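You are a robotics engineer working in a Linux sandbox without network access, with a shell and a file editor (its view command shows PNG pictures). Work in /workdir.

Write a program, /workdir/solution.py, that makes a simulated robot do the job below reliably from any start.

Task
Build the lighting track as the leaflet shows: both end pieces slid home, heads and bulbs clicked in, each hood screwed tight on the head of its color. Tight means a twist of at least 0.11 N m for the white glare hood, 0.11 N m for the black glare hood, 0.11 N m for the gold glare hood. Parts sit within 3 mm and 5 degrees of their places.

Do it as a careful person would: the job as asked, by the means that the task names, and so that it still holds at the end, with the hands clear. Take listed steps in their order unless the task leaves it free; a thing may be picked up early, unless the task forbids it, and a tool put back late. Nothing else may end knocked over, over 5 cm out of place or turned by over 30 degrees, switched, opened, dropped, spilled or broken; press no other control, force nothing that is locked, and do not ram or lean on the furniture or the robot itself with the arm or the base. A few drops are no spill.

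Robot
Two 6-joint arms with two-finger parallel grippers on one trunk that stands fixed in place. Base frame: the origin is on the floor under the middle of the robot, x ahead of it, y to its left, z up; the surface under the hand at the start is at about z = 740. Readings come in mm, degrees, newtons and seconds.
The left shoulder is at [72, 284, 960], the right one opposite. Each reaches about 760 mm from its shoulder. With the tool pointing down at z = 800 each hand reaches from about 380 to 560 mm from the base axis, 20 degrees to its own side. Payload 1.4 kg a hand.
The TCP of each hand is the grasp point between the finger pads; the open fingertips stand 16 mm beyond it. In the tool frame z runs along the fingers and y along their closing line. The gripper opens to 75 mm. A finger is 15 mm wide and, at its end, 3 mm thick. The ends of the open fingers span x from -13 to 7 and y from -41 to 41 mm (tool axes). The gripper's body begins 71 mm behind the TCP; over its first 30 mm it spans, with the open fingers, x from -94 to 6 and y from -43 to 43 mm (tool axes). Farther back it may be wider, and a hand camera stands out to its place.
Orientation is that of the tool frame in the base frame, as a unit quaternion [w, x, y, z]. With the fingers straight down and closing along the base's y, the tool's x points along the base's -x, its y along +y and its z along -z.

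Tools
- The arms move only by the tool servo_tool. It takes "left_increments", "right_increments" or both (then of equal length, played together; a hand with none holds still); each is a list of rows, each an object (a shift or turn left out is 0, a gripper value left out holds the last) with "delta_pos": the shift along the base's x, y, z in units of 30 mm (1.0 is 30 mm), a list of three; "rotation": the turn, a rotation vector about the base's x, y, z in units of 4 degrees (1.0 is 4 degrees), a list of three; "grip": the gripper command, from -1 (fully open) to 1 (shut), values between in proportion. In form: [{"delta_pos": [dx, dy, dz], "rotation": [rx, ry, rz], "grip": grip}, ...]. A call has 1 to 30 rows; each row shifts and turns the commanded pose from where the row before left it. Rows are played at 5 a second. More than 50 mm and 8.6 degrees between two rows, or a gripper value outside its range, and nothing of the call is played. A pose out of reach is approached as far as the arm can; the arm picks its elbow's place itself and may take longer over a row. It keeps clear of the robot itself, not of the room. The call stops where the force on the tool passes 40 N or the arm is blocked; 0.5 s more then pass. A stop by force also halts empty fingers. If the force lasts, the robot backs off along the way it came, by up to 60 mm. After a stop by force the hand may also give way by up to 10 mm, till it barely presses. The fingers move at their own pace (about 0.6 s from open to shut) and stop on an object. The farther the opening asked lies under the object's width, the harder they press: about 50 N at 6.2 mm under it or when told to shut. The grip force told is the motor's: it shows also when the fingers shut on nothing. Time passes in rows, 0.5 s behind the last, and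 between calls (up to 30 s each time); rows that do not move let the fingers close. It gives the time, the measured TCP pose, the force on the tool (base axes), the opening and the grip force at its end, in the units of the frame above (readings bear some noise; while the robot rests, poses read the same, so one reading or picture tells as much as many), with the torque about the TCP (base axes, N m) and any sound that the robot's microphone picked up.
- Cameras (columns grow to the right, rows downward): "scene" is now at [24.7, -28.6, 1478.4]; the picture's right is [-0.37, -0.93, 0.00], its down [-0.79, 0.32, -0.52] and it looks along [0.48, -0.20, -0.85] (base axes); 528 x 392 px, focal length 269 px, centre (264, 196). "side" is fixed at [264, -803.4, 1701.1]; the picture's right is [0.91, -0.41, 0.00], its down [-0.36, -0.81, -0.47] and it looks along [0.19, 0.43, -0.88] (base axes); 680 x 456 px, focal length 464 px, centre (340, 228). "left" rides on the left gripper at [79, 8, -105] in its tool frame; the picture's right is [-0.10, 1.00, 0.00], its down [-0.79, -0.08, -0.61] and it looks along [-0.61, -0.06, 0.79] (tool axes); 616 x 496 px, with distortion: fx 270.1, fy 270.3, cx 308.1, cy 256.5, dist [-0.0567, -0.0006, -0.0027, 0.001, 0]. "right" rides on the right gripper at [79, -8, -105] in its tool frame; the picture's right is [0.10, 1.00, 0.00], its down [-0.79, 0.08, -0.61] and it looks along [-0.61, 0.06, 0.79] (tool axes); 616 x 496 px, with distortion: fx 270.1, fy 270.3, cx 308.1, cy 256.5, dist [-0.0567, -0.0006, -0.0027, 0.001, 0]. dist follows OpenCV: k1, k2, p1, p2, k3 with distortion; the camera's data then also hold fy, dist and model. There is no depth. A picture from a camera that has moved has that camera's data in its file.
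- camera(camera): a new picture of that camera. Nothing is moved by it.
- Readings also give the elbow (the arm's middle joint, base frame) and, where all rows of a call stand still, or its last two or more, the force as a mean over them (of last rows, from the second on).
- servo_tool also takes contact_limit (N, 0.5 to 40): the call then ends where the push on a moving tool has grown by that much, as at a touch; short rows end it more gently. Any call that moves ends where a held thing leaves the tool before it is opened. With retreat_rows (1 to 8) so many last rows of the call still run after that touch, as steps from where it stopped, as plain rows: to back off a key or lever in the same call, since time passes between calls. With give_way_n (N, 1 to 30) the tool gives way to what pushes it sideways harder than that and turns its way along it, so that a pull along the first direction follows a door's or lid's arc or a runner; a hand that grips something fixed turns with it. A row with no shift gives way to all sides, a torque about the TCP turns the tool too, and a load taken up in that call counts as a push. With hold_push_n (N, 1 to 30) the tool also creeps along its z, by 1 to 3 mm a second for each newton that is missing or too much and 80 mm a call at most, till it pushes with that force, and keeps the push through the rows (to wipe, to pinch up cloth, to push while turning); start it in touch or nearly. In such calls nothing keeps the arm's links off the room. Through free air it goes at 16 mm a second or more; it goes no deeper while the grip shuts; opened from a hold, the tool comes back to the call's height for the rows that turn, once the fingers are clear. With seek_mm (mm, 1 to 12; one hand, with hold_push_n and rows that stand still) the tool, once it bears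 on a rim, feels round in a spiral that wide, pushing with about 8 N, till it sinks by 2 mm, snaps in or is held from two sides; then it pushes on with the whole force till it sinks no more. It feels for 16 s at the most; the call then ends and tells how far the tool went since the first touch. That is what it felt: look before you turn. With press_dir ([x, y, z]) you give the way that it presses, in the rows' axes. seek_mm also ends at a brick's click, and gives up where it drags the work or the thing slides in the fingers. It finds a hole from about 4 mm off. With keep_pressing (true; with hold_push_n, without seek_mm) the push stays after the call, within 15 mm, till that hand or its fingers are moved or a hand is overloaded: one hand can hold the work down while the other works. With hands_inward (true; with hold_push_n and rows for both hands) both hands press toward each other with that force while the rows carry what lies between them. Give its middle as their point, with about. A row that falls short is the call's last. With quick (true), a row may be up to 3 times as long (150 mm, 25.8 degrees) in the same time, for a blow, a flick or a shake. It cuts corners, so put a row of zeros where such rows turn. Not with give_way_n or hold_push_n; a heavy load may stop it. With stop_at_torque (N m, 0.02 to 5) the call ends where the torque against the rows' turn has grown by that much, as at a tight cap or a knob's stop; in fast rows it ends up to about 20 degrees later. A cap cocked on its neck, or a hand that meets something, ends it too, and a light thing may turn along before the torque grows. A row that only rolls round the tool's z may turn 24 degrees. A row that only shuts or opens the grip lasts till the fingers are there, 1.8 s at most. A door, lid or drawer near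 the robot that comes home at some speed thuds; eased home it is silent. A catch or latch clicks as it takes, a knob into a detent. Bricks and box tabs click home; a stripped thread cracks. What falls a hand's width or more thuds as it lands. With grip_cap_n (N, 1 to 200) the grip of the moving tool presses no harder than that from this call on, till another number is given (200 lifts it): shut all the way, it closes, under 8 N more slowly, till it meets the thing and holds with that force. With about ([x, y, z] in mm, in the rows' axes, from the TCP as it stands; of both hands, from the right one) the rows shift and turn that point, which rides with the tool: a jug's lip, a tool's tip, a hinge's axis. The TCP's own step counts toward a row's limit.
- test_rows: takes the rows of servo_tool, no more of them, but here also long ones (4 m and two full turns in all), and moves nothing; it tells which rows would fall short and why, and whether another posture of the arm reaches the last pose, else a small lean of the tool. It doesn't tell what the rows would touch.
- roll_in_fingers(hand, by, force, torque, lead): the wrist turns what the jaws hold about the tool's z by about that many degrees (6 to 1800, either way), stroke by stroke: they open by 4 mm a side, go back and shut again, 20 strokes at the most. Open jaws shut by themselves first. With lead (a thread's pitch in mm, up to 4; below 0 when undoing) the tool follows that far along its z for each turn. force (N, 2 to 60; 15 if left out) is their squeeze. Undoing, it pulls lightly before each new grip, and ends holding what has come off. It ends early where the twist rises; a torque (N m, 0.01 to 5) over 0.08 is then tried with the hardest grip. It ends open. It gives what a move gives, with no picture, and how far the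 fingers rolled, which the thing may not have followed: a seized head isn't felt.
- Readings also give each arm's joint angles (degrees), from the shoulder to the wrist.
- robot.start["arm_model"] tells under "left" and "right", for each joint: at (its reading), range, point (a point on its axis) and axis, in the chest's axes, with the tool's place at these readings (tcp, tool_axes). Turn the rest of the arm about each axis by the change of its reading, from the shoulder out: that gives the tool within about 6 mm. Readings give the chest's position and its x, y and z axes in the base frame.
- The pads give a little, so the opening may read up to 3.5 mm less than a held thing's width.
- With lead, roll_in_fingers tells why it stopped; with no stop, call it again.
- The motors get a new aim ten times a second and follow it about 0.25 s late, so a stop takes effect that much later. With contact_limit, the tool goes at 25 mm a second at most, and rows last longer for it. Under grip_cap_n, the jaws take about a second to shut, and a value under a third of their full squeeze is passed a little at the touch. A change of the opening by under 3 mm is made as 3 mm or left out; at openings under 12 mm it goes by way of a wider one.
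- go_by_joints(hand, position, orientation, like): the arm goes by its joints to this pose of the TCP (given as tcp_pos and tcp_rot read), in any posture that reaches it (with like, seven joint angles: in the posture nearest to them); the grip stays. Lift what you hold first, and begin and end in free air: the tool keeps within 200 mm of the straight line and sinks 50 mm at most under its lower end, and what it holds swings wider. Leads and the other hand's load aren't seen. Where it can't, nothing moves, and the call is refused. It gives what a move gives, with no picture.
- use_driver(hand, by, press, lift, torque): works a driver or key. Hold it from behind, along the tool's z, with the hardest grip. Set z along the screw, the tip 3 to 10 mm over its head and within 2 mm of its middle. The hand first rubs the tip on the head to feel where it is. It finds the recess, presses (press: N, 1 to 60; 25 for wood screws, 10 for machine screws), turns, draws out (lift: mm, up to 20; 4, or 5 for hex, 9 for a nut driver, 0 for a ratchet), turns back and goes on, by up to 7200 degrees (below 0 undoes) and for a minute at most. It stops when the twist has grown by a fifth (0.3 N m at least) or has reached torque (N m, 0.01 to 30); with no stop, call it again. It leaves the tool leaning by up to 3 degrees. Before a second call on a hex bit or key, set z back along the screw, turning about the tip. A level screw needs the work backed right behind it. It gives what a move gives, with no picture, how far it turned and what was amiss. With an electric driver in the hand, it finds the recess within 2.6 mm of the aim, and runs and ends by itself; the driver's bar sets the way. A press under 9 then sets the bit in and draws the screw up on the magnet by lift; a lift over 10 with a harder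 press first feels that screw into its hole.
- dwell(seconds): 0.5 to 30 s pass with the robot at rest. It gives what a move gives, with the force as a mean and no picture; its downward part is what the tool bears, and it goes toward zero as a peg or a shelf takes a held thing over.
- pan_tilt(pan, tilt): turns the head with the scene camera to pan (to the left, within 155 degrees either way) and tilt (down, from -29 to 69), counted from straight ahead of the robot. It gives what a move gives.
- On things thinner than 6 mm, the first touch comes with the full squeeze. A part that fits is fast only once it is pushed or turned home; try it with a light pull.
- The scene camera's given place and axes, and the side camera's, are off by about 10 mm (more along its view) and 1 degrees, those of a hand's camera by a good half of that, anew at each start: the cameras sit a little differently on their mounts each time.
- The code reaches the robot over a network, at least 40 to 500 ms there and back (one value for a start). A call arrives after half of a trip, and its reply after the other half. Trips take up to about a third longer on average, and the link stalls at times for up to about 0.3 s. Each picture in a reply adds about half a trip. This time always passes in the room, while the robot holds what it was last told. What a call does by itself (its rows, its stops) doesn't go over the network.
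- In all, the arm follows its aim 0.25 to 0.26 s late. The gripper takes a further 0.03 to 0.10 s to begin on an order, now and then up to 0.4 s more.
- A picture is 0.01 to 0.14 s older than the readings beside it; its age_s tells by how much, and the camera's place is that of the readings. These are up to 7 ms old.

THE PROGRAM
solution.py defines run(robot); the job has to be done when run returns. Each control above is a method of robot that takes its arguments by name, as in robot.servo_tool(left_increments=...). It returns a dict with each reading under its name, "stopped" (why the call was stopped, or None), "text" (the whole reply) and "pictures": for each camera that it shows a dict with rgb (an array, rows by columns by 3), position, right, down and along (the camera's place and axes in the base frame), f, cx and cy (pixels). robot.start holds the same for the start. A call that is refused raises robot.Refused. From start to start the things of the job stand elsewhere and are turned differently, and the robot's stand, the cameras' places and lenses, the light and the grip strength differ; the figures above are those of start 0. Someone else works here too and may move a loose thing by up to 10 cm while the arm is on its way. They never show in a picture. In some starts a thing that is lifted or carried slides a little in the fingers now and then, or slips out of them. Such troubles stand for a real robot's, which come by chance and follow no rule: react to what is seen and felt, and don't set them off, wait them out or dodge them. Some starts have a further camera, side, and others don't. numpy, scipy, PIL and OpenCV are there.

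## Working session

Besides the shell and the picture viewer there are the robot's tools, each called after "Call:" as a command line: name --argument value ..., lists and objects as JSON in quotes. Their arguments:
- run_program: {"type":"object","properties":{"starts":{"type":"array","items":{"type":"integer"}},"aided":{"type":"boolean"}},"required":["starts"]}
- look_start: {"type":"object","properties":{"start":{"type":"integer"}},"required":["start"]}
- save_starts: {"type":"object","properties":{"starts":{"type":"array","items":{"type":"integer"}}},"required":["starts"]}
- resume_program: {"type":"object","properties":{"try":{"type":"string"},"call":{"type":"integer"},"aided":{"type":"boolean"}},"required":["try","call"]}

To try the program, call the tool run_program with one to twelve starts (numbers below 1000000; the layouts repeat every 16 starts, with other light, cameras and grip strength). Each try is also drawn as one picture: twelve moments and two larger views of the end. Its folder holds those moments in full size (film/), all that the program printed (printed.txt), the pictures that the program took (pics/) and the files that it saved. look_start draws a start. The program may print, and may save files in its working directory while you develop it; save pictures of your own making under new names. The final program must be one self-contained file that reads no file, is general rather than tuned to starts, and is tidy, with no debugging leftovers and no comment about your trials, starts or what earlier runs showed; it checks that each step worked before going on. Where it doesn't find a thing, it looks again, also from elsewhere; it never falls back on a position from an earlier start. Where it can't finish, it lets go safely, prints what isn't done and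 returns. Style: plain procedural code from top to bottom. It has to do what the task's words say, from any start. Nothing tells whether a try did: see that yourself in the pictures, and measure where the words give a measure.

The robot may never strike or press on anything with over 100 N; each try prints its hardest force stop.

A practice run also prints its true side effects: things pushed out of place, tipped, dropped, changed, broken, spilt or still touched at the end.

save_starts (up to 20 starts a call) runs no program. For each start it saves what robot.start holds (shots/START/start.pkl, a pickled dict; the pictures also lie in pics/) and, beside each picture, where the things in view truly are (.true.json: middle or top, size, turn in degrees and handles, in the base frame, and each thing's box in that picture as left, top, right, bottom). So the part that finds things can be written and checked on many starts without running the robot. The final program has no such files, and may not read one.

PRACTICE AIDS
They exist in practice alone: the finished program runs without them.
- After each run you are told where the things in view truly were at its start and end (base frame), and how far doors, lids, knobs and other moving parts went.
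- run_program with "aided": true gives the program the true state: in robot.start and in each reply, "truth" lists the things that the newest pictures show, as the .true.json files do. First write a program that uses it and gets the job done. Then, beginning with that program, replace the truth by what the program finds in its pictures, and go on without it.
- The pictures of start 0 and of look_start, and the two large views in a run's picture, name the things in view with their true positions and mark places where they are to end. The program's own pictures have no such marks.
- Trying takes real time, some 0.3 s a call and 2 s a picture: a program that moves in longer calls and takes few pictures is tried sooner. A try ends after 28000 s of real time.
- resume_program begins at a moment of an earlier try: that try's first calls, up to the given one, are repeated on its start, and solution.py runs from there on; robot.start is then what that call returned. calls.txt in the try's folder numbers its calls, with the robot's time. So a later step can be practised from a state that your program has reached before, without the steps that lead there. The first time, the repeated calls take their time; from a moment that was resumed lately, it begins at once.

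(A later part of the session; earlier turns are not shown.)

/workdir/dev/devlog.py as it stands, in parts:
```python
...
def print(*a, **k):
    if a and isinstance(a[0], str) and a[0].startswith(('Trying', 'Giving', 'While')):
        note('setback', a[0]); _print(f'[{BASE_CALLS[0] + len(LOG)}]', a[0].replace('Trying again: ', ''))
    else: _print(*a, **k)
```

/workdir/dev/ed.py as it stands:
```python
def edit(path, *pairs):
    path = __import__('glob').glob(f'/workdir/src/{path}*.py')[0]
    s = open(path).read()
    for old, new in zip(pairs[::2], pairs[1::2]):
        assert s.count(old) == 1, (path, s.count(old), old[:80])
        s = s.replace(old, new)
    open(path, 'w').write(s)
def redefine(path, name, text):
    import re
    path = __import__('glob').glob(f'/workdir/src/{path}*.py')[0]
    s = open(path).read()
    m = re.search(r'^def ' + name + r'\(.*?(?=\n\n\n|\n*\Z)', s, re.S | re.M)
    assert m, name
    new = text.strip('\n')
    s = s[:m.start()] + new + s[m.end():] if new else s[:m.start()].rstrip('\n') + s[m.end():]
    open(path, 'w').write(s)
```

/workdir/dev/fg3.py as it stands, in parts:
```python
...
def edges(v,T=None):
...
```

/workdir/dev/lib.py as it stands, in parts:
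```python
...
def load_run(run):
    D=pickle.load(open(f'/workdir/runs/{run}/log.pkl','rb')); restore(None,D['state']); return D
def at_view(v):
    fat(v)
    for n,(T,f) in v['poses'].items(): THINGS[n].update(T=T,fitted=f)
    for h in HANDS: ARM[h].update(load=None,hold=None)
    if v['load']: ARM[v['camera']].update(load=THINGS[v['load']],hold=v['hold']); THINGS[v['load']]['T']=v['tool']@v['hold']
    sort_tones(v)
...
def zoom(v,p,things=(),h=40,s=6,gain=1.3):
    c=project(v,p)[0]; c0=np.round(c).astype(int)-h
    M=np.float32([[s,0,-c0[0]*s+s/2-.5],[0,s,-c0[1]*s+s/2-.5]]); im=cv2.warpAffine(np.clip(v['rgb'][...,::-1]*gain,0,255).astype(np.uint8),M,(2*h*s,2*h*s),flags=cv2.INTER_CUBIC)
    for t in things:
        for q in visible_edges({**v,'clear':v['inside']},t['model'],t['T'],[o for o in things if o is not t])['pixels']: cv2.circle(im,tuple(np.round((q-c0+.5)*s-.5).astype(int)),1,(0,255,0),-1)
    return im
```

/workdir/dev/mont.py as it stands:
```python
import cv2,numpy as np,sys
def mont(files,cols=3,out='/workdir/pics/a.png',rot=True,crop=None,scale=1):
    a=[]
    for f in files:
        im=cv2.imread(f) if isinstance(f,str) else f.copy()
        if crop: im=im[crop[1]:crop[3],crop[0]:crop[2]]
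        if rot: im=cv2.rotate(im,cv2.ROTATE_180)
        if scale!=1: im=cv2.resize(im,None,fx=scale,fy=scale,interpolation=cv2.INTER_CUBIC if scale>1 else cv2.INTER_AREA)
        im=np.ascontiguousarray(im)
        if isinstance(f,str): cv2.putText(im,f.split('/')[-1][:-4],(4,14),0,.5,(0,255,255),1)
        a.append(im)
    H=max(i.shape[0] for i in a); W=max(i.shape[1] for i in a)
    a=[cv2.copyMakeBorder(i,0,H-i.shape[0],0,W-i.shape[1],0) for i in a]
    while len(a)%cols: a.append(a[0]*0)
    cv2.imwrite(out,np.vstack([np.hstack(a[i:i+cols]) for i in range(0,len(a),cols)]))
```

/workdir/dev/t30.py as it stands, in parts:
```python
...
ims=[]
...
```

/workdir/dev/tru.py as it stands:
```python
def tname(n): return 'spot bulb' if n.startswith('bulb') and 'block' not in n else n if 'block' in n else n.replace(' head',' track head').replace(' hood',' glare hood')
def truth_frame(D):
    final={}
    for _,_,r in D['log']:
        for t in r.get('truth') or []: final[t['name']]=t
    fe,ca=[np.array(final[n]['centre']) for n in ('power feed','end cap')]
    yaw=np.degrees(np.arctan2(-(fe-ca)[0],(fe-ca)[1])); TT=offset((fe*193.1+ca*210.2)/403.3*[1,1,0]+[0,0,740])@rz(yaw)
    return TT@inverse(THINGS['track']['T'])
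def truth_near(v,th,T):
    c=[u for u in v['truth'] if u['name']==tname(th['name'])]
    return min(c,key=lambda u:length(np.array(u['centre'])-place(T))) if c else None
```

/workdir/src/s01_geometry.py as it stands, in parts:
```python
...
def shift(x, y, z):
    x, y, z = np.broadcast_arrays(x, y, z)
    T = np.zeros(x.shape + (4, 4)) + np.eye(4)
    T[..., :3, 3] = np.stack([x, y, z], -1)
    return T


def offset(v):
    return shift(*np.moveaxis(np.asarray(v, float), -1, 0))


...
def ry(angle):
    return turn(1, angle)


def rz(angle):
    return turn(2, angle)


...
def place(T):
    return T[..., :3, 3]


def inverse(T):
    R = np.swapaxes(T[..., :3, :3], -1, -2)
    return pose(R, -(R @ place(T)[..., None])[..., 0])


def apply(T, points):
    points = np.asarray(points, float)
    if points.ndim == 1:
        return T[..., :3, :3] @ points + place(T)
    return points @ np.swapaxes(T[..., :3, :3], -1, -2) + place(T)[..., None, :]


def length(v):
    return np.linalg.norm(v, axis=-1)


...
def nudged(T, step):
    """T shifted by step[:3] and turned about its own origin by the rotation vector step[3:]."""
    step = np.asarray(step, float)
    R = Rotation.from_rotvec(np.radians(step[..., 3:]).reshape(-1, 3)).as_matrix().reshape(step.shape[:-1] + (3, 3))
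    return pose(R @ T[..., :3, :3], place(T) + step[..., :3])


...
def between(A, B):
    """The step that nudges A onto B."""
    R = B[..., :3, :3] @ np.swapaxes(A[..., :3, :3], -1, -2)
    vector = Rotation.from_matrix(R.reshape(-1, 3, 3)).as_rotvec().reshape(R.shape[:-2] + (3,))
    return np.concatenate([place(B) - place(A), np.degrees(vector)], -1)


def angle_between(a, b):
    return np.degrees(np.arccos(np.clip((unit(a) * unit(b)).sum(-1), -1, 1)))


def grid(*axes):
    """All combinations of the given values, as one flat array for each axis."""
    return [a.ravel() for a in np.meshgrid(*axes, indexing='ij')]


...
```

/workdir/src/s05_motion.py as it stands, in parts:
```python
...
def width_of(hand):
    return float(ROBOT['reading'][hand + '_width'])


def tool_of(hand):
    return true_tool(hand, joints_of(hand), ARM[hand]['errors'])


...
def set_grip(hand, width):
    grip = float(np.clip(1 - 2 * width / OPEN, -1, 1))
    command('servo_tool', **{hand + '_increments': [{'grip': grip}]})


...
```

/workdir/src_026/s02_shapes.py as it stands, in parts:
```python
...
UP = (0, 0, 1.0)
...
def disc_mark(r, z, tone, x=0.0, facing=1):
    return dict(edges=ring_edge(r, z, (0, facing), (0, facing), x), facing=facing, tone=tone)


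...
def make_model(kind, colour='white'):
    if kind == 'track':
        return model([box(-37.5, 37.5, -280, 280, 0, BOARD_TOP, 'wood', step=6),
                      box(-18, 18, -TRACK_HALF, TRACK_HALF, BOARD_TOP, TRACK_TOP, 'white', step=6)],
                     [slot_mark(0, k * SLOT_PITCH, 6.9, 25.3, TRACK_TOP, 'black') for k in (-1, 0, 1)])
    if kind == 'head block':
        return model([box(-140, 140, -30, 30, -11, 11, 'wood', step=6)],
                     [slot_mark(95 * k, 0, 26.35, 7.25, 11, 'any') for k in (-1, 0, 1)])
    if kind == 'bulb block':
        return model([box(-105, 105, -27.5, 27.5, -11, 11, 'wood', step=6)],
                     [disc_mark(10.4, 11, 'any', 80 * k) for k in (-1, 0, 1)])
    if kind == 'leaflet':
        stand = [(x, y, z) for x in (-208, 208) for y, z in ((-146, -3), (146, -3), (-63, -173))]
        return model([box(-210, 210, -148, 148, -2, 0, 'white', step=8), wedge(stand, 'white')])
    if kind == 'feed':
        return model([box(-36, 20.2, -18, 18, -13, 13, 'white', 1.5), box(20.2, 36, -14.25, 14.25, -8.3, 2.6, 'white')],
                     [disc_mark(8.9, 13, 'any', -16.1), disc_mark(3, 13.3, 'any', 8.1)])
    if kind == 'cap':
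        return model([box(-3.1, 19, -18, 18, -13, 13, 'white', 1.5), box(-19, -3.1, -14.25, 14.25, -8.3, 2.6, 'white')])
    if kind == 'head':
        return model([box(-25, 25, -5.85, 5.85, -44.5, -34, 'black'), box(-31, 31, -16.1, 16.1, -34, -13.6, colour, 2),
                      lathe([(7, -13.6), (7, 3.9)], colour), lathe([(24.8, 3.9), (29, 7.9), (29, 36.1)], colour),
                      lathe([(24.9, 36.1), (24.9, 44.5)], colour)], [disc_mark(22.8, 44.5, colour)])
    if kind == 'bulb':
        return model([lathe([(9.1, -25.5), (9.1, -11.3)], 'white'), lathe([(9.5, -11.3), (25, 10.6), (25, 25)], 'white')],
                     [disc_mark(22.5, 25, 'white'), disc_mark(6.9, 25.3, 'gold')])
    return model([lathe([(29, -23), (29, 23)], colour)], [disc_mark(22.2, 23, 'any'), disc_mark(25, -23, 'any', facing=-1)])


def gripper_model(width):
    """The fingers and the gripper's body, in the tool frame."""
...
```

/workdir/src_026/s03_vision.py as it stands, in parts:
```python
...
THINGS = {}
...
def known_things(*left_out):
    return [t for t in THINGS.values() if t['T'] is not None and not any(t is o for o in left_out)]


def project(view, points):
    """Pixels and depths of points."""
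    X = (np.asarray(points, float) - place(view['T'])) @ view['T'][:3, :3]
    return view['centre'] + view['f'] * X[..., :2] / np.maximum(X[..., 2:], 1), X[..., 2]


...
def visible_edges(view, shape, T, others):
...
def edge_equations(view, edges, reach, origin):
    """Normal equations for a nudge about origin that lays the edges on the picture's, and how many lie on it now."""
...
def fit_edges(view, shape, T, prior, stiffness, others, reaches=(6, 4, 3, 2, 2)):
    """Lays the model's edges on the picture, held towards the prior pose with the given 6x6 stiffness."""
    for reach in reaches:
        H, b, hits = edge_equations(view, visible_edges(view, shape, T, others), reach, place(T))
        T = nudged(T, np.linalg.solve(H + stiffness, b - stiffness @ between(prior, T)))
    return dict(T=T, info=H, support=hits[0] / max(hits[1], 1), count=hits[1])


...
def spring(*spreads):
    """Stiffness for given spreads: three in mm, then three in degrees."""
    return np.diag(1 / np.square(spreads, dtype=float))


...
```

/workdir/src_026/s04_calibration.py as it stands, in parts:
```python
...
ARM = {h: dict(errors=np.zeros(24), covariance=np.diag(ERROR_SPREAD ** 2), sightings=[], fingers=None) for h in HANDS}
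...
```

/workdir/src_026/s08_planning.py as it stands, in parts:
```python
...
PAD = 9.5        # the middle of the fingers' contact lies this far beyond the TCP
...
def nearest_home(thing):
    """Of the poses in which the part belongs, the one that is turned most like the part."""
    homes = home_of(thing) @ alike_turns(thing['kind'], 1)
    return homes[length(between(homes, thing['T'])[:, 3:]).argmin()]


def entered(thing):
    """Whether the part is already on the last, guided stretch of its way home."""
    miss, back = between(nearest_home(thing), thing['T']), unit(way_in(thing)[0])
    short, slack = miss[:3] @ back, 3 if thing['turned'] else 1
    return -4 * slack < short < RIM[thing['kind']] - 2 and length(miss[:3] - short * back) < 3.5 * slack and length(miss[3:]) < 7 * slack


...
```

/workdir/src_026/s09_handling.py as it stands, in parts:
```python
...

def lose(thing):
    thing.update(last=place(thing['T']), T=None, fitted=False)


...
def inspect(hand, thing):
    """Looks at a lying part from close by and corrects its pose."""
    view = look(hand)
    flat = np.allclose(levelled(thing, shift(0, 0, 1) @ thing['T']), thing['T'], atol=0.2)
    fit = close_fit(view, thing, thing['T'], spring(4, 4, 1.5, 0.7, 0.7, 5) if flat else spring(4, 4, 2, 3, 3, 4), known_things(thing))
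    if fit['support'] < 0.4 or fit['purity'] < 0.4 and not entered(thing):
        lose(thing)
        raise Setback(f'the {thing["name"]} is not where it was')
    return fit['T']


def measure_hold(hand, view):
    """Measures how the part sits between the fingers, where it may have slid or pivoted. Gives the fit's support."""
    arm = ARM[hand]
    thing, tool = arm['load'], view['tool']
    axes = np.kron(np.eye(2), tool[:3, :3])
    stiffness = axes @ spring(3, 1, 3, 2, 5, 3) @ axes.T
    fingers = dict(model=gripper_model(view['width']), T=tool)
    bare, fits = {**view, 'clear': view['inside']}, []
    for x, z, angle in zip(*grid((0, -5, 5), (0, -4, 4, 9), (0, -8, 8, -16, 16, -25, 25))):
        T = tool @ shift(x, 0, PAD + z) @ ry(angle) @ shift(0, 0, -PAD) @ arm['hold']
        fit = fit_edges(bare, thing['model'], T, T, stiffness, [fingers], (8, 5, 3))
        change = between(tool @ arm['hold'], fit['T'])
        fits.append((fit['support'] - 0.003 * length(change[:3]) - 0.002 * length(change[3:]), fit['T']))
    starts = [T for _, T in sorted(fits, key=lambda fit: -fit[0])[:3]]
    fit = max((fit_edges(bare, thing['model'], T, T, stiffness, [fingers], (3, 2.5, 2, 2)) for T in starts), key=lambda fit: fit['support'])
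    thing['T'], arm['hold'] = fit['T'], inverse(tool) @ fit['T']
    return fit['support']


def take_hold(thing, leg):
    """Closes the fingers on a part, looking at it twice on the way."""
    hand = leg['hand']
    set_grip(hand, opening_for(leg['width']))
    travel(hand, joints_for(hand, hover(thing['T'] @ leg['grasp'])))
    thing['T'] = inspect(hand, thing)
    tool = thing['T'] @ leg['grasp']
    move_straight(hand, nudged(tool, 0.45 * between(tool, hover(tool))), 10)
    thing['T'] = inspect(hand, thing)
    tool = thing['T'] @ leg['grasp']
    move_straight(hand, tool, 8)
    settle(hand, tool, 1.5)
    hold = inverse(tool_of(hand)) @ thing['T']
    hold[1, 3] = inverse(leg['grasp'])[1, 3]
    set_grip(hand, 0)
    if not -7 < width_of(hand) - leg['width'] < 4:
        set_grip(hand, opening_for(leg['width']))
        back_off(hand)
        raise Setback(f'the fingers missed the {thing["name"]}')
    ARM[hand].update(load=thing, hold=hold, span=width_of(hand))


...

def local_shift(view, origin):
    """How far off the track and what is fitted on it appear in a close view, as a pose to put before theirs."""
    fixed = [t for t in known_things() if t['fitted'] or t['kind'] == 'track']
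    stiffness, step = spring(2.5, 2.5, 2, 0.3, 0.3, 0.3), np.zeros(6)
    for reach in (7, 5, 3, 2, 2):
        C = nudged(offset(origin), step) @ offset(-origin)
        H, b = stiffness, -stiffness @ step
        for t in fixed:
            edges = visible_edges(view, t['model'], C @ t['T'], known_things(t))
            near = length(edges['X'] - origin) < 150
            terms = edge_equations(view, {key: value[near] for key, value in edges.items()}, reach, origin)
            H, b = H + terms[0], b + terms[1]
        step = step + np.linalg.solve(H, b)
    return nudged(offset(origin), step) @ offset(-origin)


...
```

```bash
cd /workdir && cat > /tmp/e.py <<'EOF'
exec(open('/workdir/dev/ed.py').read())
edit('s02', "[disc_mark(22.8, 44.5, colour)])", "[disc_mark(22.8, 44.5, 'any' if colour == 'white' else colour)])")
edit('s09', '''    if fit['support'] < 0.4 or fit['purity'] < 0.4 and not entered(thing):
''', '''    if fit['support'] < (0.4 if fit['purity'] > 0.4 or entered(thing) else 0.6):
''',
'''    hold = inverse(tool_of(hand)) @ thing['T']
    hold[1, 3] = inverse(leg['grasp'])[1, 3]
    set_grip(hand, 0)
''', '''    hold = inverse(tool_of(hand)) @ thing['T']
    set_grip(hand, 0)
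''',
'''    ARM[hand].update(load=thing, hold=hold, span=width_of(hand))
''', '''    pinch = pinch_frame(thing, leg['grasp'], hold)
    ARM[hand].update(load=thing, pinch=pinch, hold=squared(hold, pinch), span=width_of(hand))
''')
redefine('s09', 'measure_hold', '''
def pinch_frame(thing, grasp, hold):
    """The frame in a part that has its origin midway between the pads and its y along their closing line."""
    middle, yaw = apply(grasp, [0, 0, PAD]), np.degrees(np.arctan2(-hold[1, 0], hold[1, 1]))
    flat_sided = thing['kind'] in ('feed', 'cap') or thing['kind'] == 'head' and middle[2] < -14
    return offset(middle) @ rz(90 * round(yaw / 90) if flat_sided else yaw)


def squared(hold, pinch):
    """The nearest hold that the pads allow."""
    frame = hold @ pinch
    yaw = angle_between(frame[:3, 1], (0, 1, 0)) > 90
    pivot = np.degrees(np.arctan2(frame[0, 2], frame[2, 2]))
    return offset(place(frame) * [1, 0, 1]) @ ry(pivot) @ rz(180 * yaw) @ inverse(pinch)


def measure_hold(hand, view):
    """Measures how the part sits between the fingers, where it may have slid or pivoted. Gives the fit's support."""
    arm = ARM[hand]
    thing, tool, hold = arm['load'], view['tool'], squared(arm['hold'], arm['pinch'])
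    axes = np.kron(np.eye(2), (tool @ hold @ arm['pinch'])[:3, :3])
    stiffness = axes @ spring(*HOLD_SPREAD) @ axes.T
    fingers = dict(model=gripper_model(view['width']), T=tool)
    bare, fits = {**view, 'clear': view['inside']}, []
    for x, z, angle in zip(*grid((0, -5, 5), (0, -4, 4, 9), (0, -8, 8, -16, 16, -25, 25))):
        T = tool @ shift(x, 0, PAD + z) @ ry(angle) @ shift(0, 0, -PAD) @ hold
        fit = fit_edges(bare, thing['model'], T, T, stiffness, [fingers], (8, 5, 3))
        change = between(tool @ hold, fit['T'])
        fits.append((fit['support'] - 0.003 * length(change[:3]) - 0.002 * length(change[3:]), fit['T']))
    starts = [tool @ squared(inverse(tool) @ T, arm['pinch']) for _, T in sorted(fits, key=lambda fit: -fit[0])[:3]]
    fit = max((fit_edges(bare, thing['model'], T, T, stiffness, [fingers], (3, 2.5, 2, 2)) for T in starts), key=lambda fit: fit['support'])
    thing['T'], arm['hold'] = fit['T'], inverse(tool) @ fit['T']
    return fit['support']
''')
edit('s09', '''def lose(thing):''', '''HOLD_SPREAD = [3, 0.3, 3, 0.2, 5, 0.5]


def lose(thing):''')
redefine('s09', 'local_shift', '''
def local_shift(view, origin):
    """How far off the track and what is fitted on it appear in a close view, as a pose to put before theirs."""
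    seen = [visible_edges(view, t['model'], t['T'], known_things(t)) for t in known_things() if t['fitted'] or t['kind'] == 'track']
    points, normals = (np.vstack([edges[key] for edges in seen]) for key in ('X', 'normal'))
    near, stiffness, fits = length(points - origin) < 150, spring(2.5, 2.5, 2, 0.3, 0.3, 0.3), []
    for step in np.stack(grid(*[(0, -2.5, 2.5)] * 3, 0, 0, 0), -1):
        for reach in (5, 3, 2, 2):
            X = apply(nudged(offset(origin), step), points[near] - origin)
            pixels, depth = project(view, X)
            H, b, hits = edge_equations(view, dict(X=X, pixels=pixels, depth=depth, normal=normals[near]), reach, origin)
            step = step + np.linalg.solve(H + stiffness, b - stiffness @ step)
        fits.append((hits[0] / max(hits[1], 1) - 0.01 * length(step[:3]), step))
    return nudged(offset(origin), max(fits, key=lambda fit: fit[0])[1]) @ offset(-origin)
''')
EOF
python /tmp/e.py && cat > dev/t29.py <<'EOF'
# errors of the estimated pose of the held part relative to its home, against the truth
exec(open('/workdir/dev/lib.py').read()); exec(open('/workdir/dev/tru.py').read())
np.set_printoptions(precision=1,sign=' ')
import os
if os.environ.get('HS'): HOLD_SPREAD[:]=eval(os.environ['HS'])
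E=[]
for run in sys.argv[2:]:
    D=load_run(run); F=truth_frame(D); last=None
    for v in D['views']:
        if not v['load'] or sys.argv[1] not in v['load']: last=None; continue
        at_view(v); th=THINGS[v['load']]; home=nearest_home(th); h=v['camera']
        if last is None:
            G=inverse(v['hold']); mid=apply(G,[0,0,PAD])
            if th['kind'] in('feed','cap'): mid[1]=0
            else: mid[:2]=0
            ARM[h]['pinch']=v.get('pinch',pinch_frame(th,offset(mid)@shift(0,0,-PAD),v['hold']))
        else: ARM[h]['hold']=last
        sup=measure_hold(h,v); last=ARM[h]['hold']
        if length(place(home)-place(th['T']))>75: continue
        C=local_shift(v,place(home)); T=F@inverse(C)@th['T']
        u=truth_near(v,th,T)
        if not u: continue
        e=place(T)-u['centre']; y=np.degrees(np.arctan2(T[1,0],T[0,0])); dy=(y-u['yaw']+90)%180-90; dt=angle_between(T[:3,2],UP)-u['tilt']
        E.append(np.r_[e,dy,dt])
        if not os.environ.get('Q'): print(run[4:],v['call'],h[0],th['name'],'sup %.2f'%sup,'err',e,'dyaw %.0f'%dy,'tilt %.0f/%d'%(angle_between(T[:3,2],UP),u['tilt']),'shift',apply(C,place(home))-place(home),'up %.0f'%(place(T)[2]-place(home)[2]),'see %.0f'%angle_between(place(th['T'])-place(v['T']),-th['T'][:3,2]))
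np.set_printoptions(precision=2); print(HOLD_SPREAD,len(E),'rms',np.sqrt(np.mean(np.square(E),0)),'max',np.abs(E).max(0))
EOF
export OMP_NUM_THREADS=1; time python dev/t29.py head 026_start0 026_start3 026_start6 026_start2 026_start14 026_start1
```

```text
start0 153 r white head sup 0.81 err [-0.   0.3  0.6] dyaw 0 tilt 1/0 shift [ 0.3 -0.   0.7] up 35 see 64
start0 158 r white head sup 0.82 err [-0.  -0.1 -0.1] dyaw -0 tilt 1/1 shift [ 0.2  0.2  1.3] up 20 see 64
start0 208 r black head sup 0.76 err [ 1.9 -0.2  0.4] dyaw -0 tilt 1/0 shift [-0.5 -0.1  0.5] up 35 see 64
start0 214 r black head sup 0.81 err [ 1.9 -1.  -0.2] dyaw -0 tilt 0/1 shift [-0.3  1.3  0.7] up 20 see 64
start0 266 r gold head sup 0.88 err [ 1.7 -1.7  0.2] dyaw -2 tilt 1/0 shift [-1.5  0.4  2.4] up 34 see 93
start0 272 r gold head sup 0.89 err [ 1.  -1.9  0.2] dyaw -1 tilt 1/1 shift [-0.5  2.2  2.7] up 18 see 93
start0 278 r gold head sup 0.88 err [ 1.6 -1.6 -0. ] dyaw -1 tilt 1/2 shift [-0.3  2.4  2.8] up 17 see 92
start0 286 r gold head sup 0.90 err [ 0.6 -0.1  0.3] dyaw -1 tilt 2/3 shift [ 0.3  0.2  2.4] up 15 see 90
start0 296 r gold head sup 0.87 err [ 0.8 -0.3  1.1] dyaw -2 tilt 2/3 shift [ 0.6  0.2  2.1] up 18 see 88
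start0 308 r gold head sup 0.89 err [ 1.2 -1.1  0.5] dyaw -1 tilt 1/2 shift [-0.3  0.3  2.7] up 19 see 88
start3 142 l white head sup 0.74 err [-0.1 -0.4  1.2] dyaw 4 tilt 1/1 shift [-0.8 -1.2  0.2] up 35 see 72
start3 148 l white head sup 0.68 err [ 1.  -0.1  0. ] dyaw 7 tilt 1/2 shift [-1.2 -1.8  0.6] up 19 see 72
start3 151 l white head sup 0.65 err [ 1.8  0.3 -0.5] dyaw 7 tilt 1/1 shift [-1.2 -2.   1. ] up 19 see 72
start3 200 l black head sup 0.72 err [ 1.5  0.7  0.4] dyaw 0 tilt 1/0 shift [ 0.3 -0.2  0.8] up 37 see 64
start3 205 l black head sup 0.67 err [ 1.5  0.4 -0.1] dyaw 0 tilt 1/1 shift [-1.  -1.1  0.6] up 21 see 64
start3 239 l gold head sup 0.83 err [ 2.6 -0.2  1.8] dyaw 6 tilt 3/3 shift [ 1.2  0.7  0.1] up 33 see 25
start3 245 l gold head sup 0.87 err [ 1.  -0.9  2.1] dyaw 6 tilt 2/1 shift [ 0.1  0.4 -0.1] up 23 see 25
start3 250 l gold head sup 0.89 err [ 1.1 -1.5  2.5] dyaw 7 tilt 1/1 shift [-0.3 -0.9  0.9] up 18 see 26
start3 262 l gold head sup 0.84 err [ 1.3 -0.3  2.5] dyaw 8 tilt 2/3 shift [ 0.5 -0.1  0.7] up 16 see 27
start3 268 l gold head sup 0.84 err [ 1.5  0.   2.3] dyaw 7 tilt 2/2 shift [ 1.   0.2  1.5] up 17 see 28
start3 284 l gold head sup 0.84 err [ 1.1  0.1  2.3] dyaw 8 tilt 1/1 shift [ 0.3 -0.5  1.1] up 14 see 29
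start3 300 l gold head sup 0.84 err [ 1.2 -0.7  2.5] dyaw 7 tilt 2/2 shift [ 0.6 -0.3  1. ] up 13 see 29
start3 316 l gold head sup 0.85 err [ 1.2 -0.3  1.4] dyaw 8 tilt 1/1 shift [ 1.   0.2  1.8] up 14 see 30
start3 326 l gold head sup 0.87 err [ 1.3 -0.7  2.1] dyaw 8 tilt 1/1 shift [-0.1 -1.2  1.4] up 13 see 30
start3 338 l gold head sup 0.86 err [ 0.4 -0.3  1.1] dyaw 8 tilt 2/2 shift [ 0.  -1.4  1.5] up 15 see 31
start3 354 l gold head sup 0.84 err [ 1.4 -0.7  2.2] dyaw 9 tilt 1/1 shift [ 0.9  0.3  1. ] up 14 see 32
start3 366 l gold head sup 0.85 err [ 1.5 -0.4  1.1] dyaw 9 tilt 1/1 shift [ 1.   0.   1.8] up 14 see 32
start3 369 l gold head sup 0.86 err [ 1.5 -0.9  1.6] dyaw 8 tilt 2/1 shift [ 1.3 -0.   1. ] up 61 see 32
start3 412 r gold head sup 0.83 err [ 1.1  0.1 -0.2] dyaw -1 tilt 2/1 shift [-0.2  0.5 -0.1] up 40 see 60
start3 417 r gold head sup 0.83 err [ 0.8 -0.3 -0. ] dyaw -1 tilt 1/1 shift [-0.3  1.1  0.7] up 19 see 60
start6 150 r white head sup 0.75 err [-0.9  1.   1.1] dyaw 0 tilt 0/0 shift [-0.7  0.4  1.7] up 36 see 79
start6 154 r white head sup 0.80 err [ 0.4  0.1  0.8] dyaw 0 tilt 1/0 shift [-0.5 -0.2  0.4] up 22 see 80
start6 157 r white head sup 0.78 err [ 0.6  0.3  0.7] dyaw -0 tilt 0/0 shift [ 0.7 -1.1  1.4] up 19 see 80
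start6 161 r white head sup 0.80 err [ 0.1 -0.1  0.1] dyaw -0 tilt 0/1 shift [-0.5  0.2  1.7] up 20 see 80
start6 164 r white head sup 0.80 err [ 0.8  0.6  0.3] dyaw -0 tilt 0/1 shift [-1.3  0.6  0.9] up 21 see 80
start6 172 r white head sup 0.77 err [ 0.5  0.5  0.4] dyaw 0 tilt 1/1 shift [-1.5  0.5  1.5] up 17 see 80
start2 204 l white head sup 0.74 err [-1.3 -1.1  0.3] dyaw 1 tilt 0/0 shift [ 0.8 -0.8 -0. ] up 37 see 92
start2 207 l white head sup 0.76 err [ 0.2 -1.   0.6] dyaw 1 tilt 0/1 shift [-0.1 -2.8  0.1] up 20 see 92
start2 271 r black head sup 0.80 err [ 0.6 -1.   1. ] dyaw 0 tilt 2/1 shift [-0.3 -0.4  0.2] up 38 see 73
start2 273 r black head sup 0.79 err [ 0.6 -0.9  0.4] dyaw -0 tilt 0/1 shift [-1.1 -0.6  1.1] up 19 see 73
start2 289 r black head sup 0.78 err [ 1.  -0.9  0.4] dyaw -0 tilt 1/1 shift [-0.7 -0.1  2.5] up 16 see 72
start2 352 r gold head sup 0.88 err [ 1.  -1.3 -1. ] dyaw 0 tilt 1/1 shift [-1.8  0.3  1.5] up 35 see 63
start2 357 r gold head sup 0.88 err [ 2.  -0.3 -1.2] dyaw 0 tilt 1/0 shift [-1.9 -1.2  2.7] up 19 see 63
[3, 0.3, 3, 0.2, 5, 0.5] 43 rms [ 1.21  0.78  1.22  4.52  0.67] max [ 2.64  1.88  2.5   8.79  1.31]
real	1m1.999s
user	1m0.823s
sys	0m0.352s
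```

```bash
cd /workdir && cat dev/t30.py; cat > dev/t40.py <<'EOF'
exec(open('/workdir/dev/lib.py').read()); exec(open('/workdir/dev/tru.py').read())
np.set_printoptions(precision=1,sign=' ')
D=load_run(sys.argv[1]); F=truth_frame(D); calls=eval(sys.argv[2]); ims=[]; last=None
for v in D['views']:
    if not v['load']: last=None; continue
    if not min(calls)-60<v['call']<=max(calls): continue
    at_view(v); th=THINGS[v['load']]; h=v['camera']
    if last is None:
        G=inverse(v['hold']); mid=apply(G,[0,0,PAD]); mid[:2]=0
        ARM[h]['pinch']=v.get('pinch',pinch_frame(th,offset(mid)@shift(0,0,-PAD),v['hold']))
    else: ARM[h]['hold']=last
    sup=measure_hold(h,v); last=ARM[h]['hold']
    T=F@th['T']; u=truth_near(v,th,T); fr=last@ARM[h]['pinch']
    print(v['call'],th['name'],'sup %.2f'%sup,'yaw %.1f'%np.degrees(np.arctan2(T[1,0],T[0,0])),'tilt %.1f'%angle_between(T[:3,2],UP),u and (u['yaw'],u['tilt']),'pinch',place(fr),between(squared(last,ARM[h]['pinch']),last), 'pinch yaw %.1f'%np.degrees(np.arctan2(-last[1,0],last[1,1])))
    if v['call'] in calls: ims.append(cv2.rotate(zoom(v,place(th['T']),[th,THINGS['track']],h=110,s=3.5 if 0 else 3),cv2.ROTATE_180))
mont(ims,2,rot=False)
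EOF
export OMP_NUM_THREADS=1; python dev/t40.py 026_start3 "[142,151,239,250]"
```

```text
exec(open('/workdir/dev/lib.py').read())
ims=[]
for run,call in eval(sys.argv[1]):
    D=load_run(run); v=[v for v in D['views'] if v['call']<=call][-1]; at_view(v); h=v['camera']; th=THINGS[v['load']]; measure_hold(h,v)
    fing=dict(model=gripper_model(v['width']),T=v['tool'])
    for things in ([],[th,fing]):
        ims.append(cv2.rotate(zoom(v,place(th['T']),things,h=95,s=3,gain=1.3),cv2.ROTATE_180))
mont(ims,2,rot=False)
91 power feed sup 0.61 yaw -90.5 tilt 1.9 (-91.0, 0) pinch [11.  -0.3  7.4] [-0.  -0.3  0.  -0.   0.   0.1] pinch yaw -179.9
111 end cap sup 0.80 yaw 86.1 tilt 3.0 (86.0, 0) pinch [ 8.  -0.1  8.5] [-0.  -0.1  0.  -0.  -0.   0.3] pinch yaw 0.3
114 end cap sup 0.88 yaw -89.5 tilt 0.1 (-89.0, 3) pinch [ 7.9  0.1  8.6] [-0.   0.1  0.  -0.   0.   0.2] pinch yaw 0.2
116 end cap sup 0.77 yaw -90.2 tilt 0.5 (-90.0, 3) pinch [ 7.9  0.   8.7] [-0.   0.   0.  -0.   0.   0.2] pinch yaw 0.2
140 white head sup 0.89 yaw 166.0 tilt 74.4 (166.0, 74) pinch [-0.5 -0.3  8. ] [-0.  -0.3 -0.   0.  -0.   0. ] pinch yaw -89.9
142 white head sup 0.74 yaw 89.5 tilt 0.8 (86.0, 1) pinch [ 1.3 -0.1  6.5] [-0.  -0.1 -0.   0.1  0.   0.1] pinch yaw -89.7
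148 white head sup 0.68 yaw 92.8 tilt 1.1 (86.0, 2) pinch [ 2.  -0.1  7. ] [-0.  -0.1 -0.   0.1  0.   0.2] pinch yaw -89.7
151 white head sup 0.65 yaw 96.8 tilt 0.9 (90.0, 1) pinch [ 1.8 -0.1  7.4] [-0.  -0.1 -0.   0.1 -0.   0. ] pinch yaw -89.9
180 black head sup 0.68 yaw -65.2 tilt 73.8 (-64.0, 74) pinch [-1.6 -0.1  7.1] [ 0.  -0.1 -0.  -0.1  0.  -0. ] pinch yaw 90.2
182 black head sup 0.70 yaw 30.1 tilt 74.5 (31.0, 75) pinch [-2.  -0.3  7.9] [ 0.  -0.2 -0.  -0.1  0.  -0.1] pinch yaw 90.1
197 black head sup 0.82 yaw 30.6 tilt 74.3 (31.0, 74) pinch [ 0.4 -0.2  9.3] [-0.  -0.3 -0.   0.1  0.  -0.1] pinch yaw -90.1
200 black head sup 0.72 yaw 90.2 tilt 0.9 (90.0, 0) pinch [ 0.3 -0.2  9.5] [-0.  -0.3 -0.   0.1  0.  -0.1] pinch yaw -90.1
205 black head sup 0.67 yaw 90.2 tilt 0.6 (90.0, 1) pinch [ 0.4 -0.2  9.4] [-0.  -0.3 -0.   0.1  0.  -0.2] pinch yaw -90.2
236 gold head sup 0.68 yaw -33.3 tilt 72.4 (-33.0, 73) pinch [-0.5 -0.2  6.7] [ 0.  -0.2 -0.  -0.   0.  -0. ] pinch yaw 120.0
239 gold head sup 0.83 yaw 90.1 tilt 2.9 (84.0, 3) pinch [-1.2 -0.1  9.1] [ 0.  -0.1 -0.   0.1 -0.  -0.1] pinch yaw 119.9
245 gold head sup 0.87 yaw 90.2 tilt 1.6 (84.0, 1) pinch [-1.1 -0.1  8.4] [ 0.  -0.1 -0.  -0.  -0.   0. ] pinch yaw 120.0
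250 gold head sup 0.89 yaw 88.8 tilt 1.1 (82.0, 1) pinch [-1.1 -0.1  8.3] [ 0.  -0.1 -0.   0.   0.  -0. ] pinch yaw 119.9
```

View /workdir/pics/a.png

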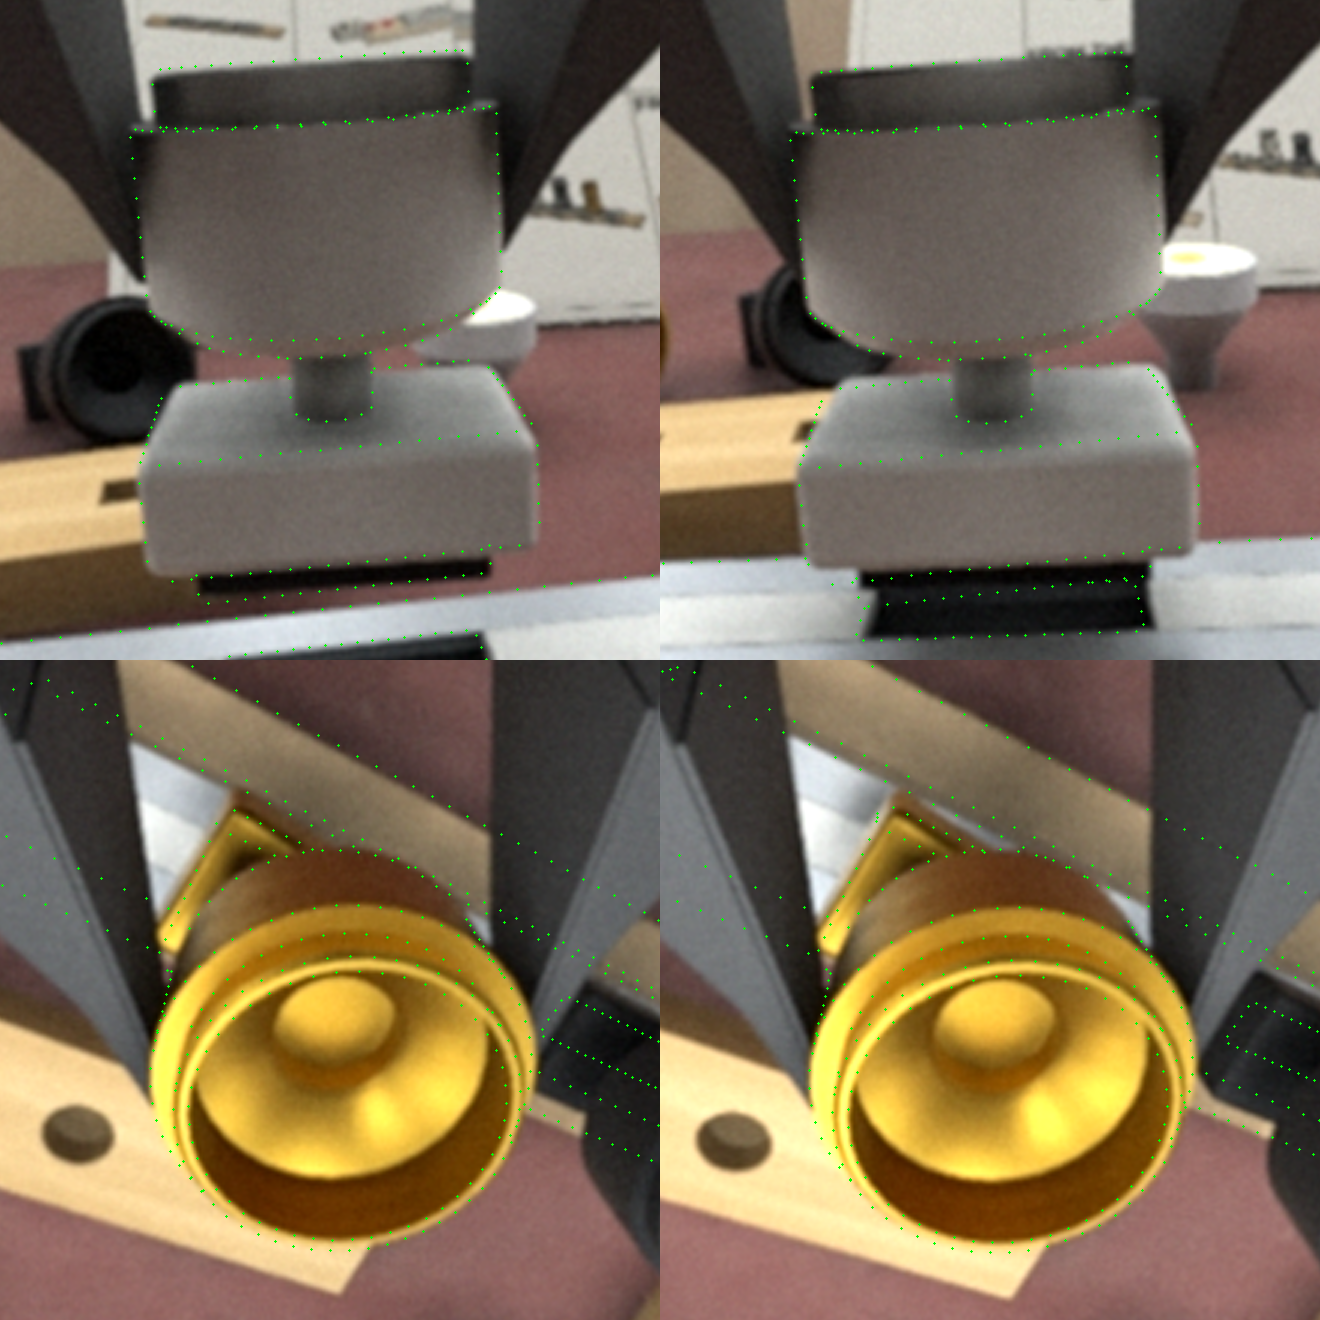

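```bash
cd /workdir && cat > /tmp/e.py <<'EOF'
exec(open('/workdir/dev/ed.py').read())
edit('s09', '''    pinch = pinch_frame(thing, leg['grasp'], hold)
    ARM[hand].update(load=thing, pinch=pinch, hold=squared(hold, pinch), span=width_of(hand))
''', '''    ARM[hand].update(load=thing, pinch=apply(leg['grasp'], [0, 0, PAD]), span=width_of(hand))
    ARM[hand]['hold'] = squared(hand, hold)
''', '[3, 0.3, 3, 0.2, 5, 0.5]', '[3, 0.3, 3, 0.2, 5, 3]')
redefine('s09', 'pinch_frame', '')
redefine('s09', 'squared', '''
def squared(hand, hold):
    """The hold nearest to the given one that the pads allow."""
    kind, middle = ARM[hand]['load']['kind'], ARM[hand]['pinch']
    yaw = np.degrees(np.arctan2(-hold[1, 0], hold[1, 1]))
    flat_sided = kind in ('feed', 'cap') or kind == 'head' and middle[2] < -14
    pinch = offset(middle) @ rz(90 * round(yaw / 90) if flat_sided else yaw)
    frame = hold @ pinch
    return offset(place(frame) * [1, 0, 1]) @ ry(np.degrees(np.arctan2(frame[0, 2], frame[2, 2]))) @ inverse(pinch)
''')
redefine('s09', 'measure_hold', '''
def measure_hold(hand, view):
    """Measures how the part sits between the fingers, where it may have slid, pivoted or spun. Gives the fit's support."""
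    arm = ARM[hand]
    thing, tool, hold = arm['load'], view['tool'], squared(hand, arm['hold'])
    across, up = tool[:3, 1], (tool @ hold)[:3, 2]
    axes = np.kron(np.eye(2), np.c_[np.cross(across, up), across, up])
    stiffness = axes @ spring(*HOLD_SPREAD) @ axes.T
    fingers, bare = dict(model=gripper_model(view['width']), T=tool), {**view, 'clear': view['inside']}

    def best_fits(holds, reaches):
        starts = [tool @ squared(hand, start) for start in holds]
        fits = [fit_edges(bare, thing['model'], T, T, stiffness, [fingers], reaches) for T in starts]
        changes = between(tool @ hold, np.array([fit['T'] for fit in fits]))
        marks = [fit['support'] for fit in fits] - 0.003 * length(changes[:, :3]) - 0.002 * length(changes[:, 3:])
        return [fits[i] for i in np.argsort(-marks)[:3]]

    x, z, pivot = grid((0, -5, 5), (0, -4, 4, 9), (0, -8, 8, -16, 16, -25, 25))
    rough = best_fits(shift(x, 0, PAD + z) @ ry(pivot) @ shift(0, 0, -PAD) @ hold, (8, 5, 3))
    spins = rz(np.arange(-15, 16, 5) if thing['kind'] == 'head' else [0])
    fit = best_fits(np.concatenate([inverse(tool) @ fit['T'] @ spins for fit in rough]), (4, 3, 2.5, 2, 2))[0]
    thing['T'], arm['hold'] = fit['T'], inverse(tool) @ fit['T']
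    return fit['support']
''')
EOF
python /tmp/e.py && sed -i "s/ARM\[h\]\['pinch'\]=v.get('pinch',pinch_frame(th,offset(mid)@shift(0,0,-PAD),v\['hold'\]))/ARM[h]['pinch']=v.get('pinch',mid)/" dev/t29.py dev/t40.py && sed -i "s/; fr=last@ARM\[h\]\['pinch'\]//; s/'pinch',place(fr),between(squared(last,ARM\[h\]\['pinch'\]),last)/'pinch',apply(last,ARM[h]['pinch'])/" dev/t40.py
export OMP_NUM_THREADS=1; (python dev/t29.py head 026_start0 026_start3 026_start6 026_start2 > /tmp/o1 &  Q=1 HS="[3,1,3,1,5,3]" python dev/t29.py head 026_start0 026_start3 026_start6 026_start2; wait; cat /tmp/o1)
```

```text
[3, 1, 3, 1, 5, 3] 43 rms [ 1.1   0.79  1.26  3.34  0.74] max [ 2.12  1.88  2.53  9.51  1.37]
start0 153 r white head sup 0.81 err [-0.   0.2  0.6] dyaw 0 tilt 1/0 shift [ 0.3 -0.   0.7] up 35 see 64
start0 158 r white head sup 0.82 err [-0.  -0.1 -0.1] dyaw -0 tilt 1/1 shift [ 0.2  0.2  1.3] up 20 see 64
start0 208 r black head sup 0.75 err [ 1.9 -0.2  0.4] dyaw -1 tilt 1/0 shift [-0.5 -0.1  0.5] up 35 see 64
start0 214 r black head sup 0.81 err [ 1.7 -1.1 -0.2] dyaw -1 tilt 0/1 shift [-0.2  1.3  0.7] up 20 see 64
start0 266 r gold head sup 0.88 err [ 1.7 -1.7  0.2] dyaw -3 tilt 1/0 shift [-1.5  0.4  2.4] up 34 see 93
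start0 272 r gold head sup 0.90 err [ 1.  -1.9  0.2] dyaw -4 tilt 1/1 shift [-0.5  2.2  2.7] up 18 see 93
start0 278 r gold head sup 0.88 err [ 1.6 -1.6 -0.1] dyaw -2 tilt 1/2 shift [-0.3  2.4  2.8] up 17 see 93
start0 286 r gold head sup 0.90 err [ 0.6 -0.1  0.3] dyaw -0 tilt 3/3 shift [ 0.3  0.2  2.4] up 15 see 90
start0 296 r gold head sup 0.89 err [ 0.7 -0.3  1.1] dyaw -4 tilt 2/3 shift [ 0.6  0.2  2.1] up 18 see 88
start0 308 r gold head sup 0.89 err [ 1.2 -1.1  0.5] dyaw -1 tilt 1/2 shift [-0.3  0.3  2.7] up 19 see 88
start3 142 l white head sup 0.82 err [ 0.7 -0.4  0.7] dyaw -0 tilt 1/1 shift [-0.8 -1.2  0.2] up 35 see 72
start3 148 l white head sup 0.80 err [ 0.8 -0.2  0.3] dyaw 0 tilt 1/2 shift [-1.2 -1.7  0.6] up 19 see 71
start3 151 l white head sup 0.81 err [ 1.   0.1  0.2] dyaw 0 tilt 0/1 shift [-1.2 -2.   1. ] up 19 see 71
start3 200 l black head sup 0.74 err [ 1.5  0.6  0.4] dyaw 0 tilt 1/0 shift [ 0.3 -0.2  0.8] up 37 see 64
start3 205 l black head sup 0.70 err [ 2.6  0.4 -0.2] dyaw 1 tilt 1/1 shift [-1.  -1.1  0.6] up 21 see 64
start3 239 l gold head sup 0.82 err [ 2.1 -0.4  2.9] dyaw 2 tilt 3/3 shift [ 1.2  0.7  0.1] up 34 see 24
start3 245 l gold head sup 0.89 err [ 1.  -0.9  2.2] dyaw 4 tilt 2/1 shift [ 0.1  0.4 -0.1] up 23 see 25
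start3 250 l gold head sup 0.88 err [ 1.1 -1.4  2.5] dyaw 5 tilt 1/1 shift [-0.3 -0.9  0.9] up 19 see 25
start3 262 l gold head sup 0.85 err [ 1.1 -0.3  2.6] dyaw 10 tilt 2/3 shift [ 0.5 -0.1  0.7] up 17 see 27
start3 268 l gold head sup 0.86 err [ 1.7  0.1  2.3] dyaw 9 tilt 2/2 shift [ 1.   0.2  1.5] up 17 see 28
start3 284 l gold head sup 0.86 err [ 1.4  0.2  2.2] dyaw 10 tilt 1/1 shift [ 0.3 -0.5  1.1] up 14 see 28
start3 300 l gold head sup 0.85 err [ 1.4 -0.6  2.4] dyaw 10 tilt 1/2 shift [ 0.6 -0.3  1. ] up 13 see 29
start3 316 l gold head sup 0.87 err [ 1.3 -0.2  1.4] dyaw 10 tilt 1/1 shift [ 1.   0.2  1.8] up 14 see 30
start3 326 l gold head sup 0.91 err [ 1.  -0.8  2.2] dyaw 1 tilt 1/1 shift [-0.1 -1.2  1.4] up 13 see 31
start3 338 l gold head sup 0.91 err [-0.1 -0.5  1.4] dyaw 0 tilt 2/2 shift [ 0.  -1.4  1.5] up 15 see 32
start3 354 l gold head sup 0.89 err [ 1.  -0.9  2.4] dyaw 0 tilt 2/1 shift [ 0.9  0.3  1. ] up 14 see 32
start3 366 l gold head sup 0.92 err [ 0.9 -0.6  1.4] dyaw 1 tilt 2/1 shift [ 1.   0.   1.8] up 14 see 32
start3 369 l gold head sup 0.91 err [ 1.1 -1.1  1.8] dyaw -1 tilt 2/1 shift [ 1.3 -0.1  1. ] up 61 see 32
start3 412 r gold head sup 0.85 err [ 0.9 -0.  -0.2] dyaw -4 tilt 2/1 shift [-0.2  0.5 -0.1] up 40 see 60
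start3 417 r gold head sup 0.82 err [ 1.2 -0.3 -0. ] dyaw -3 tilt 0/1 shift [-0.3  1.1  0.7] up 19 see 60
start6 150 r white head sup 0.79 err [-0.8  1.   0.9] dyaw 1 tilt 0/0 shift [-0.7  0.4  1.7] up 36 see 80
start6 154 r white head sup 0.79 err [ 0.4  0.1  0.8] dyaw 1 tilt 1/0 shift [-0.5 -0.2  0.4] up 22 see 80
start6 157 r white head sup 0.77 err [ 0.6  0.2  0.7] dyaw 1 tilt 0/0 shift [ 0.7 -1.1  1.4] up 19 see 80
start6 161 r white head sup 0.80 err [-0.1 -0.2  0.1] dyaw -1 tilt 0/1 shift [-0.5  0.2  1.7] up 20 see 80
start6 164 r white head sup 0.81 err [ 0.7  0.6  0.3] dyaw -0 tilt 0/1 shift [-1.3  0.6  0.9] up 21 see 80
start6 172 r white head sup 0.79 err [ 0.5  0.6  0.4] dyaw 0 tilt 1/1 shift [-1.5  0.5  1.5] up 17 see 80
start2 204 l white head sup 0.76 err [-1.3 -1.1  0.3] dyaw -1 tilt 0/0 shift [ 0.8 -0.8 -0. ] up 37 see 93
start2 207 l white head sup 0.76 err [ 0.2 -1.   0.6] dyaw 0 tilt 0/1 shift [-0.1 -2.8  0.1] up 20 see 92
start2 271 r black head sup 0.80 err [ 0.5 -0.9  1. ] dyaw 1 tilt 2/1 shift [-0.3 -0.4  0.2] up 38 see 73
start2 273 r black head sup 0.83 err [-0.1 -0.9  0.4] dyaw -1 tilt 0/1 shift [-1.1 -0.6  1.1] up 19 see 73
start2 289 r black head sup 0.79 err [ 1.1 -0.8  0.1] dyaw -0 tilt 1/1 shift [-0.7 -0.1  2.5] up 16 see 73
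start2 352 r gold head sup 0.90 err [ 1.  -1.4 -1.1] dyaw 1 tilt 1/1 shift [-1.8  0.3  1.5] up 35 see 63
start2 357 r gold head sup 0.88 err [ 2.1 -0.3 -1.2] dyaw 1 tilt 1/0 shift [-1.9 -1.2  2.7] up 19 see 63
[3, 0.3, 3, 0.2, 5, 3] 43 rms [ 1.18  0.81  1.29  3.71  0.67] max [  2.6    1.95   2.87  10.29   1.43]
```

```bash
cd /workdir && export OMP_NUM_THREADS=1; python dev/t40.py 026_start0 "[272,296]" | tail -8; cp pics/a.png pics/b.png; python dev/t40.py 026_start3 "[412,417]" | tail -3; python - <<'EOF'
import cv2,numpy as np
cv2.imwrite('/workdir/pics/a.png',np.vstack([cv2.imread('/workdir/pics/b.png'),cv2.imread('/workdir/pics/a.png')]))
EOF
```

```text
242 gold head sup 0.82 yaw 137.1 tilt 89.7 (137.0, 90) pinch [ 0.1  0.2  8.8] pinch yaw -89.9
244 gold head sup 0.84 yaw 31.2 tilt 73.1 (30.0, 74) pinch [ 0.5  0.2  8.3] pinch yaw -92.8
262 gold head sup 0.81 yaw 29.1 tilt 74.4 (29.0, 74) pinch [-1.2  0.   7. ] pinch yaw -88.4
266 gold head sup 0.88 yaw 88.3 tilt 1.0 (91.0, 0) pinch [-1.2 -0.   6.8] pinch yaw -88.9
272 gold head sup 0.90 yaw 86.7 tilt 1.0 (91.0, 1) pinch [-1.2 -0.   6.9] pinch yaw -86.8
278 gold head sup 0.88 yaw 89.0 tilt 1.3 (91.0, 2) pinch [-1.3 -0.1  7. ] pinch yaw -89.1
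286 gold head sup 0.90 yaw 90.7 tilt 2.7 (91.0, 3) pinch [-1.4 -0.1  7.3] pinch yaw -91.3
296 gold head sup 0.89 yaw 87.5 tilt 1.8 (91.0, 3) pinch [-1.4 -0.2  7.4] pinch yaw -88.8
409 gold head sup 0.87 yaw -29.4 tilt 73.7 (-29.0, 74) pinch [ 0.4 -0.   9.4] pinch yaw -90.1
412 gold head sup 0.85 yaw 86.0 tilt 1.4 (90.0, 1) pinch [ 0.5 -0.1  9.3] pinch yaw -86.5
417 gold head sup 0.82 yaw 86.8 tilt 0.9 (90.0, 1) pinch [ 0.3  0.1  9.3] pinch yaw -87.6
```

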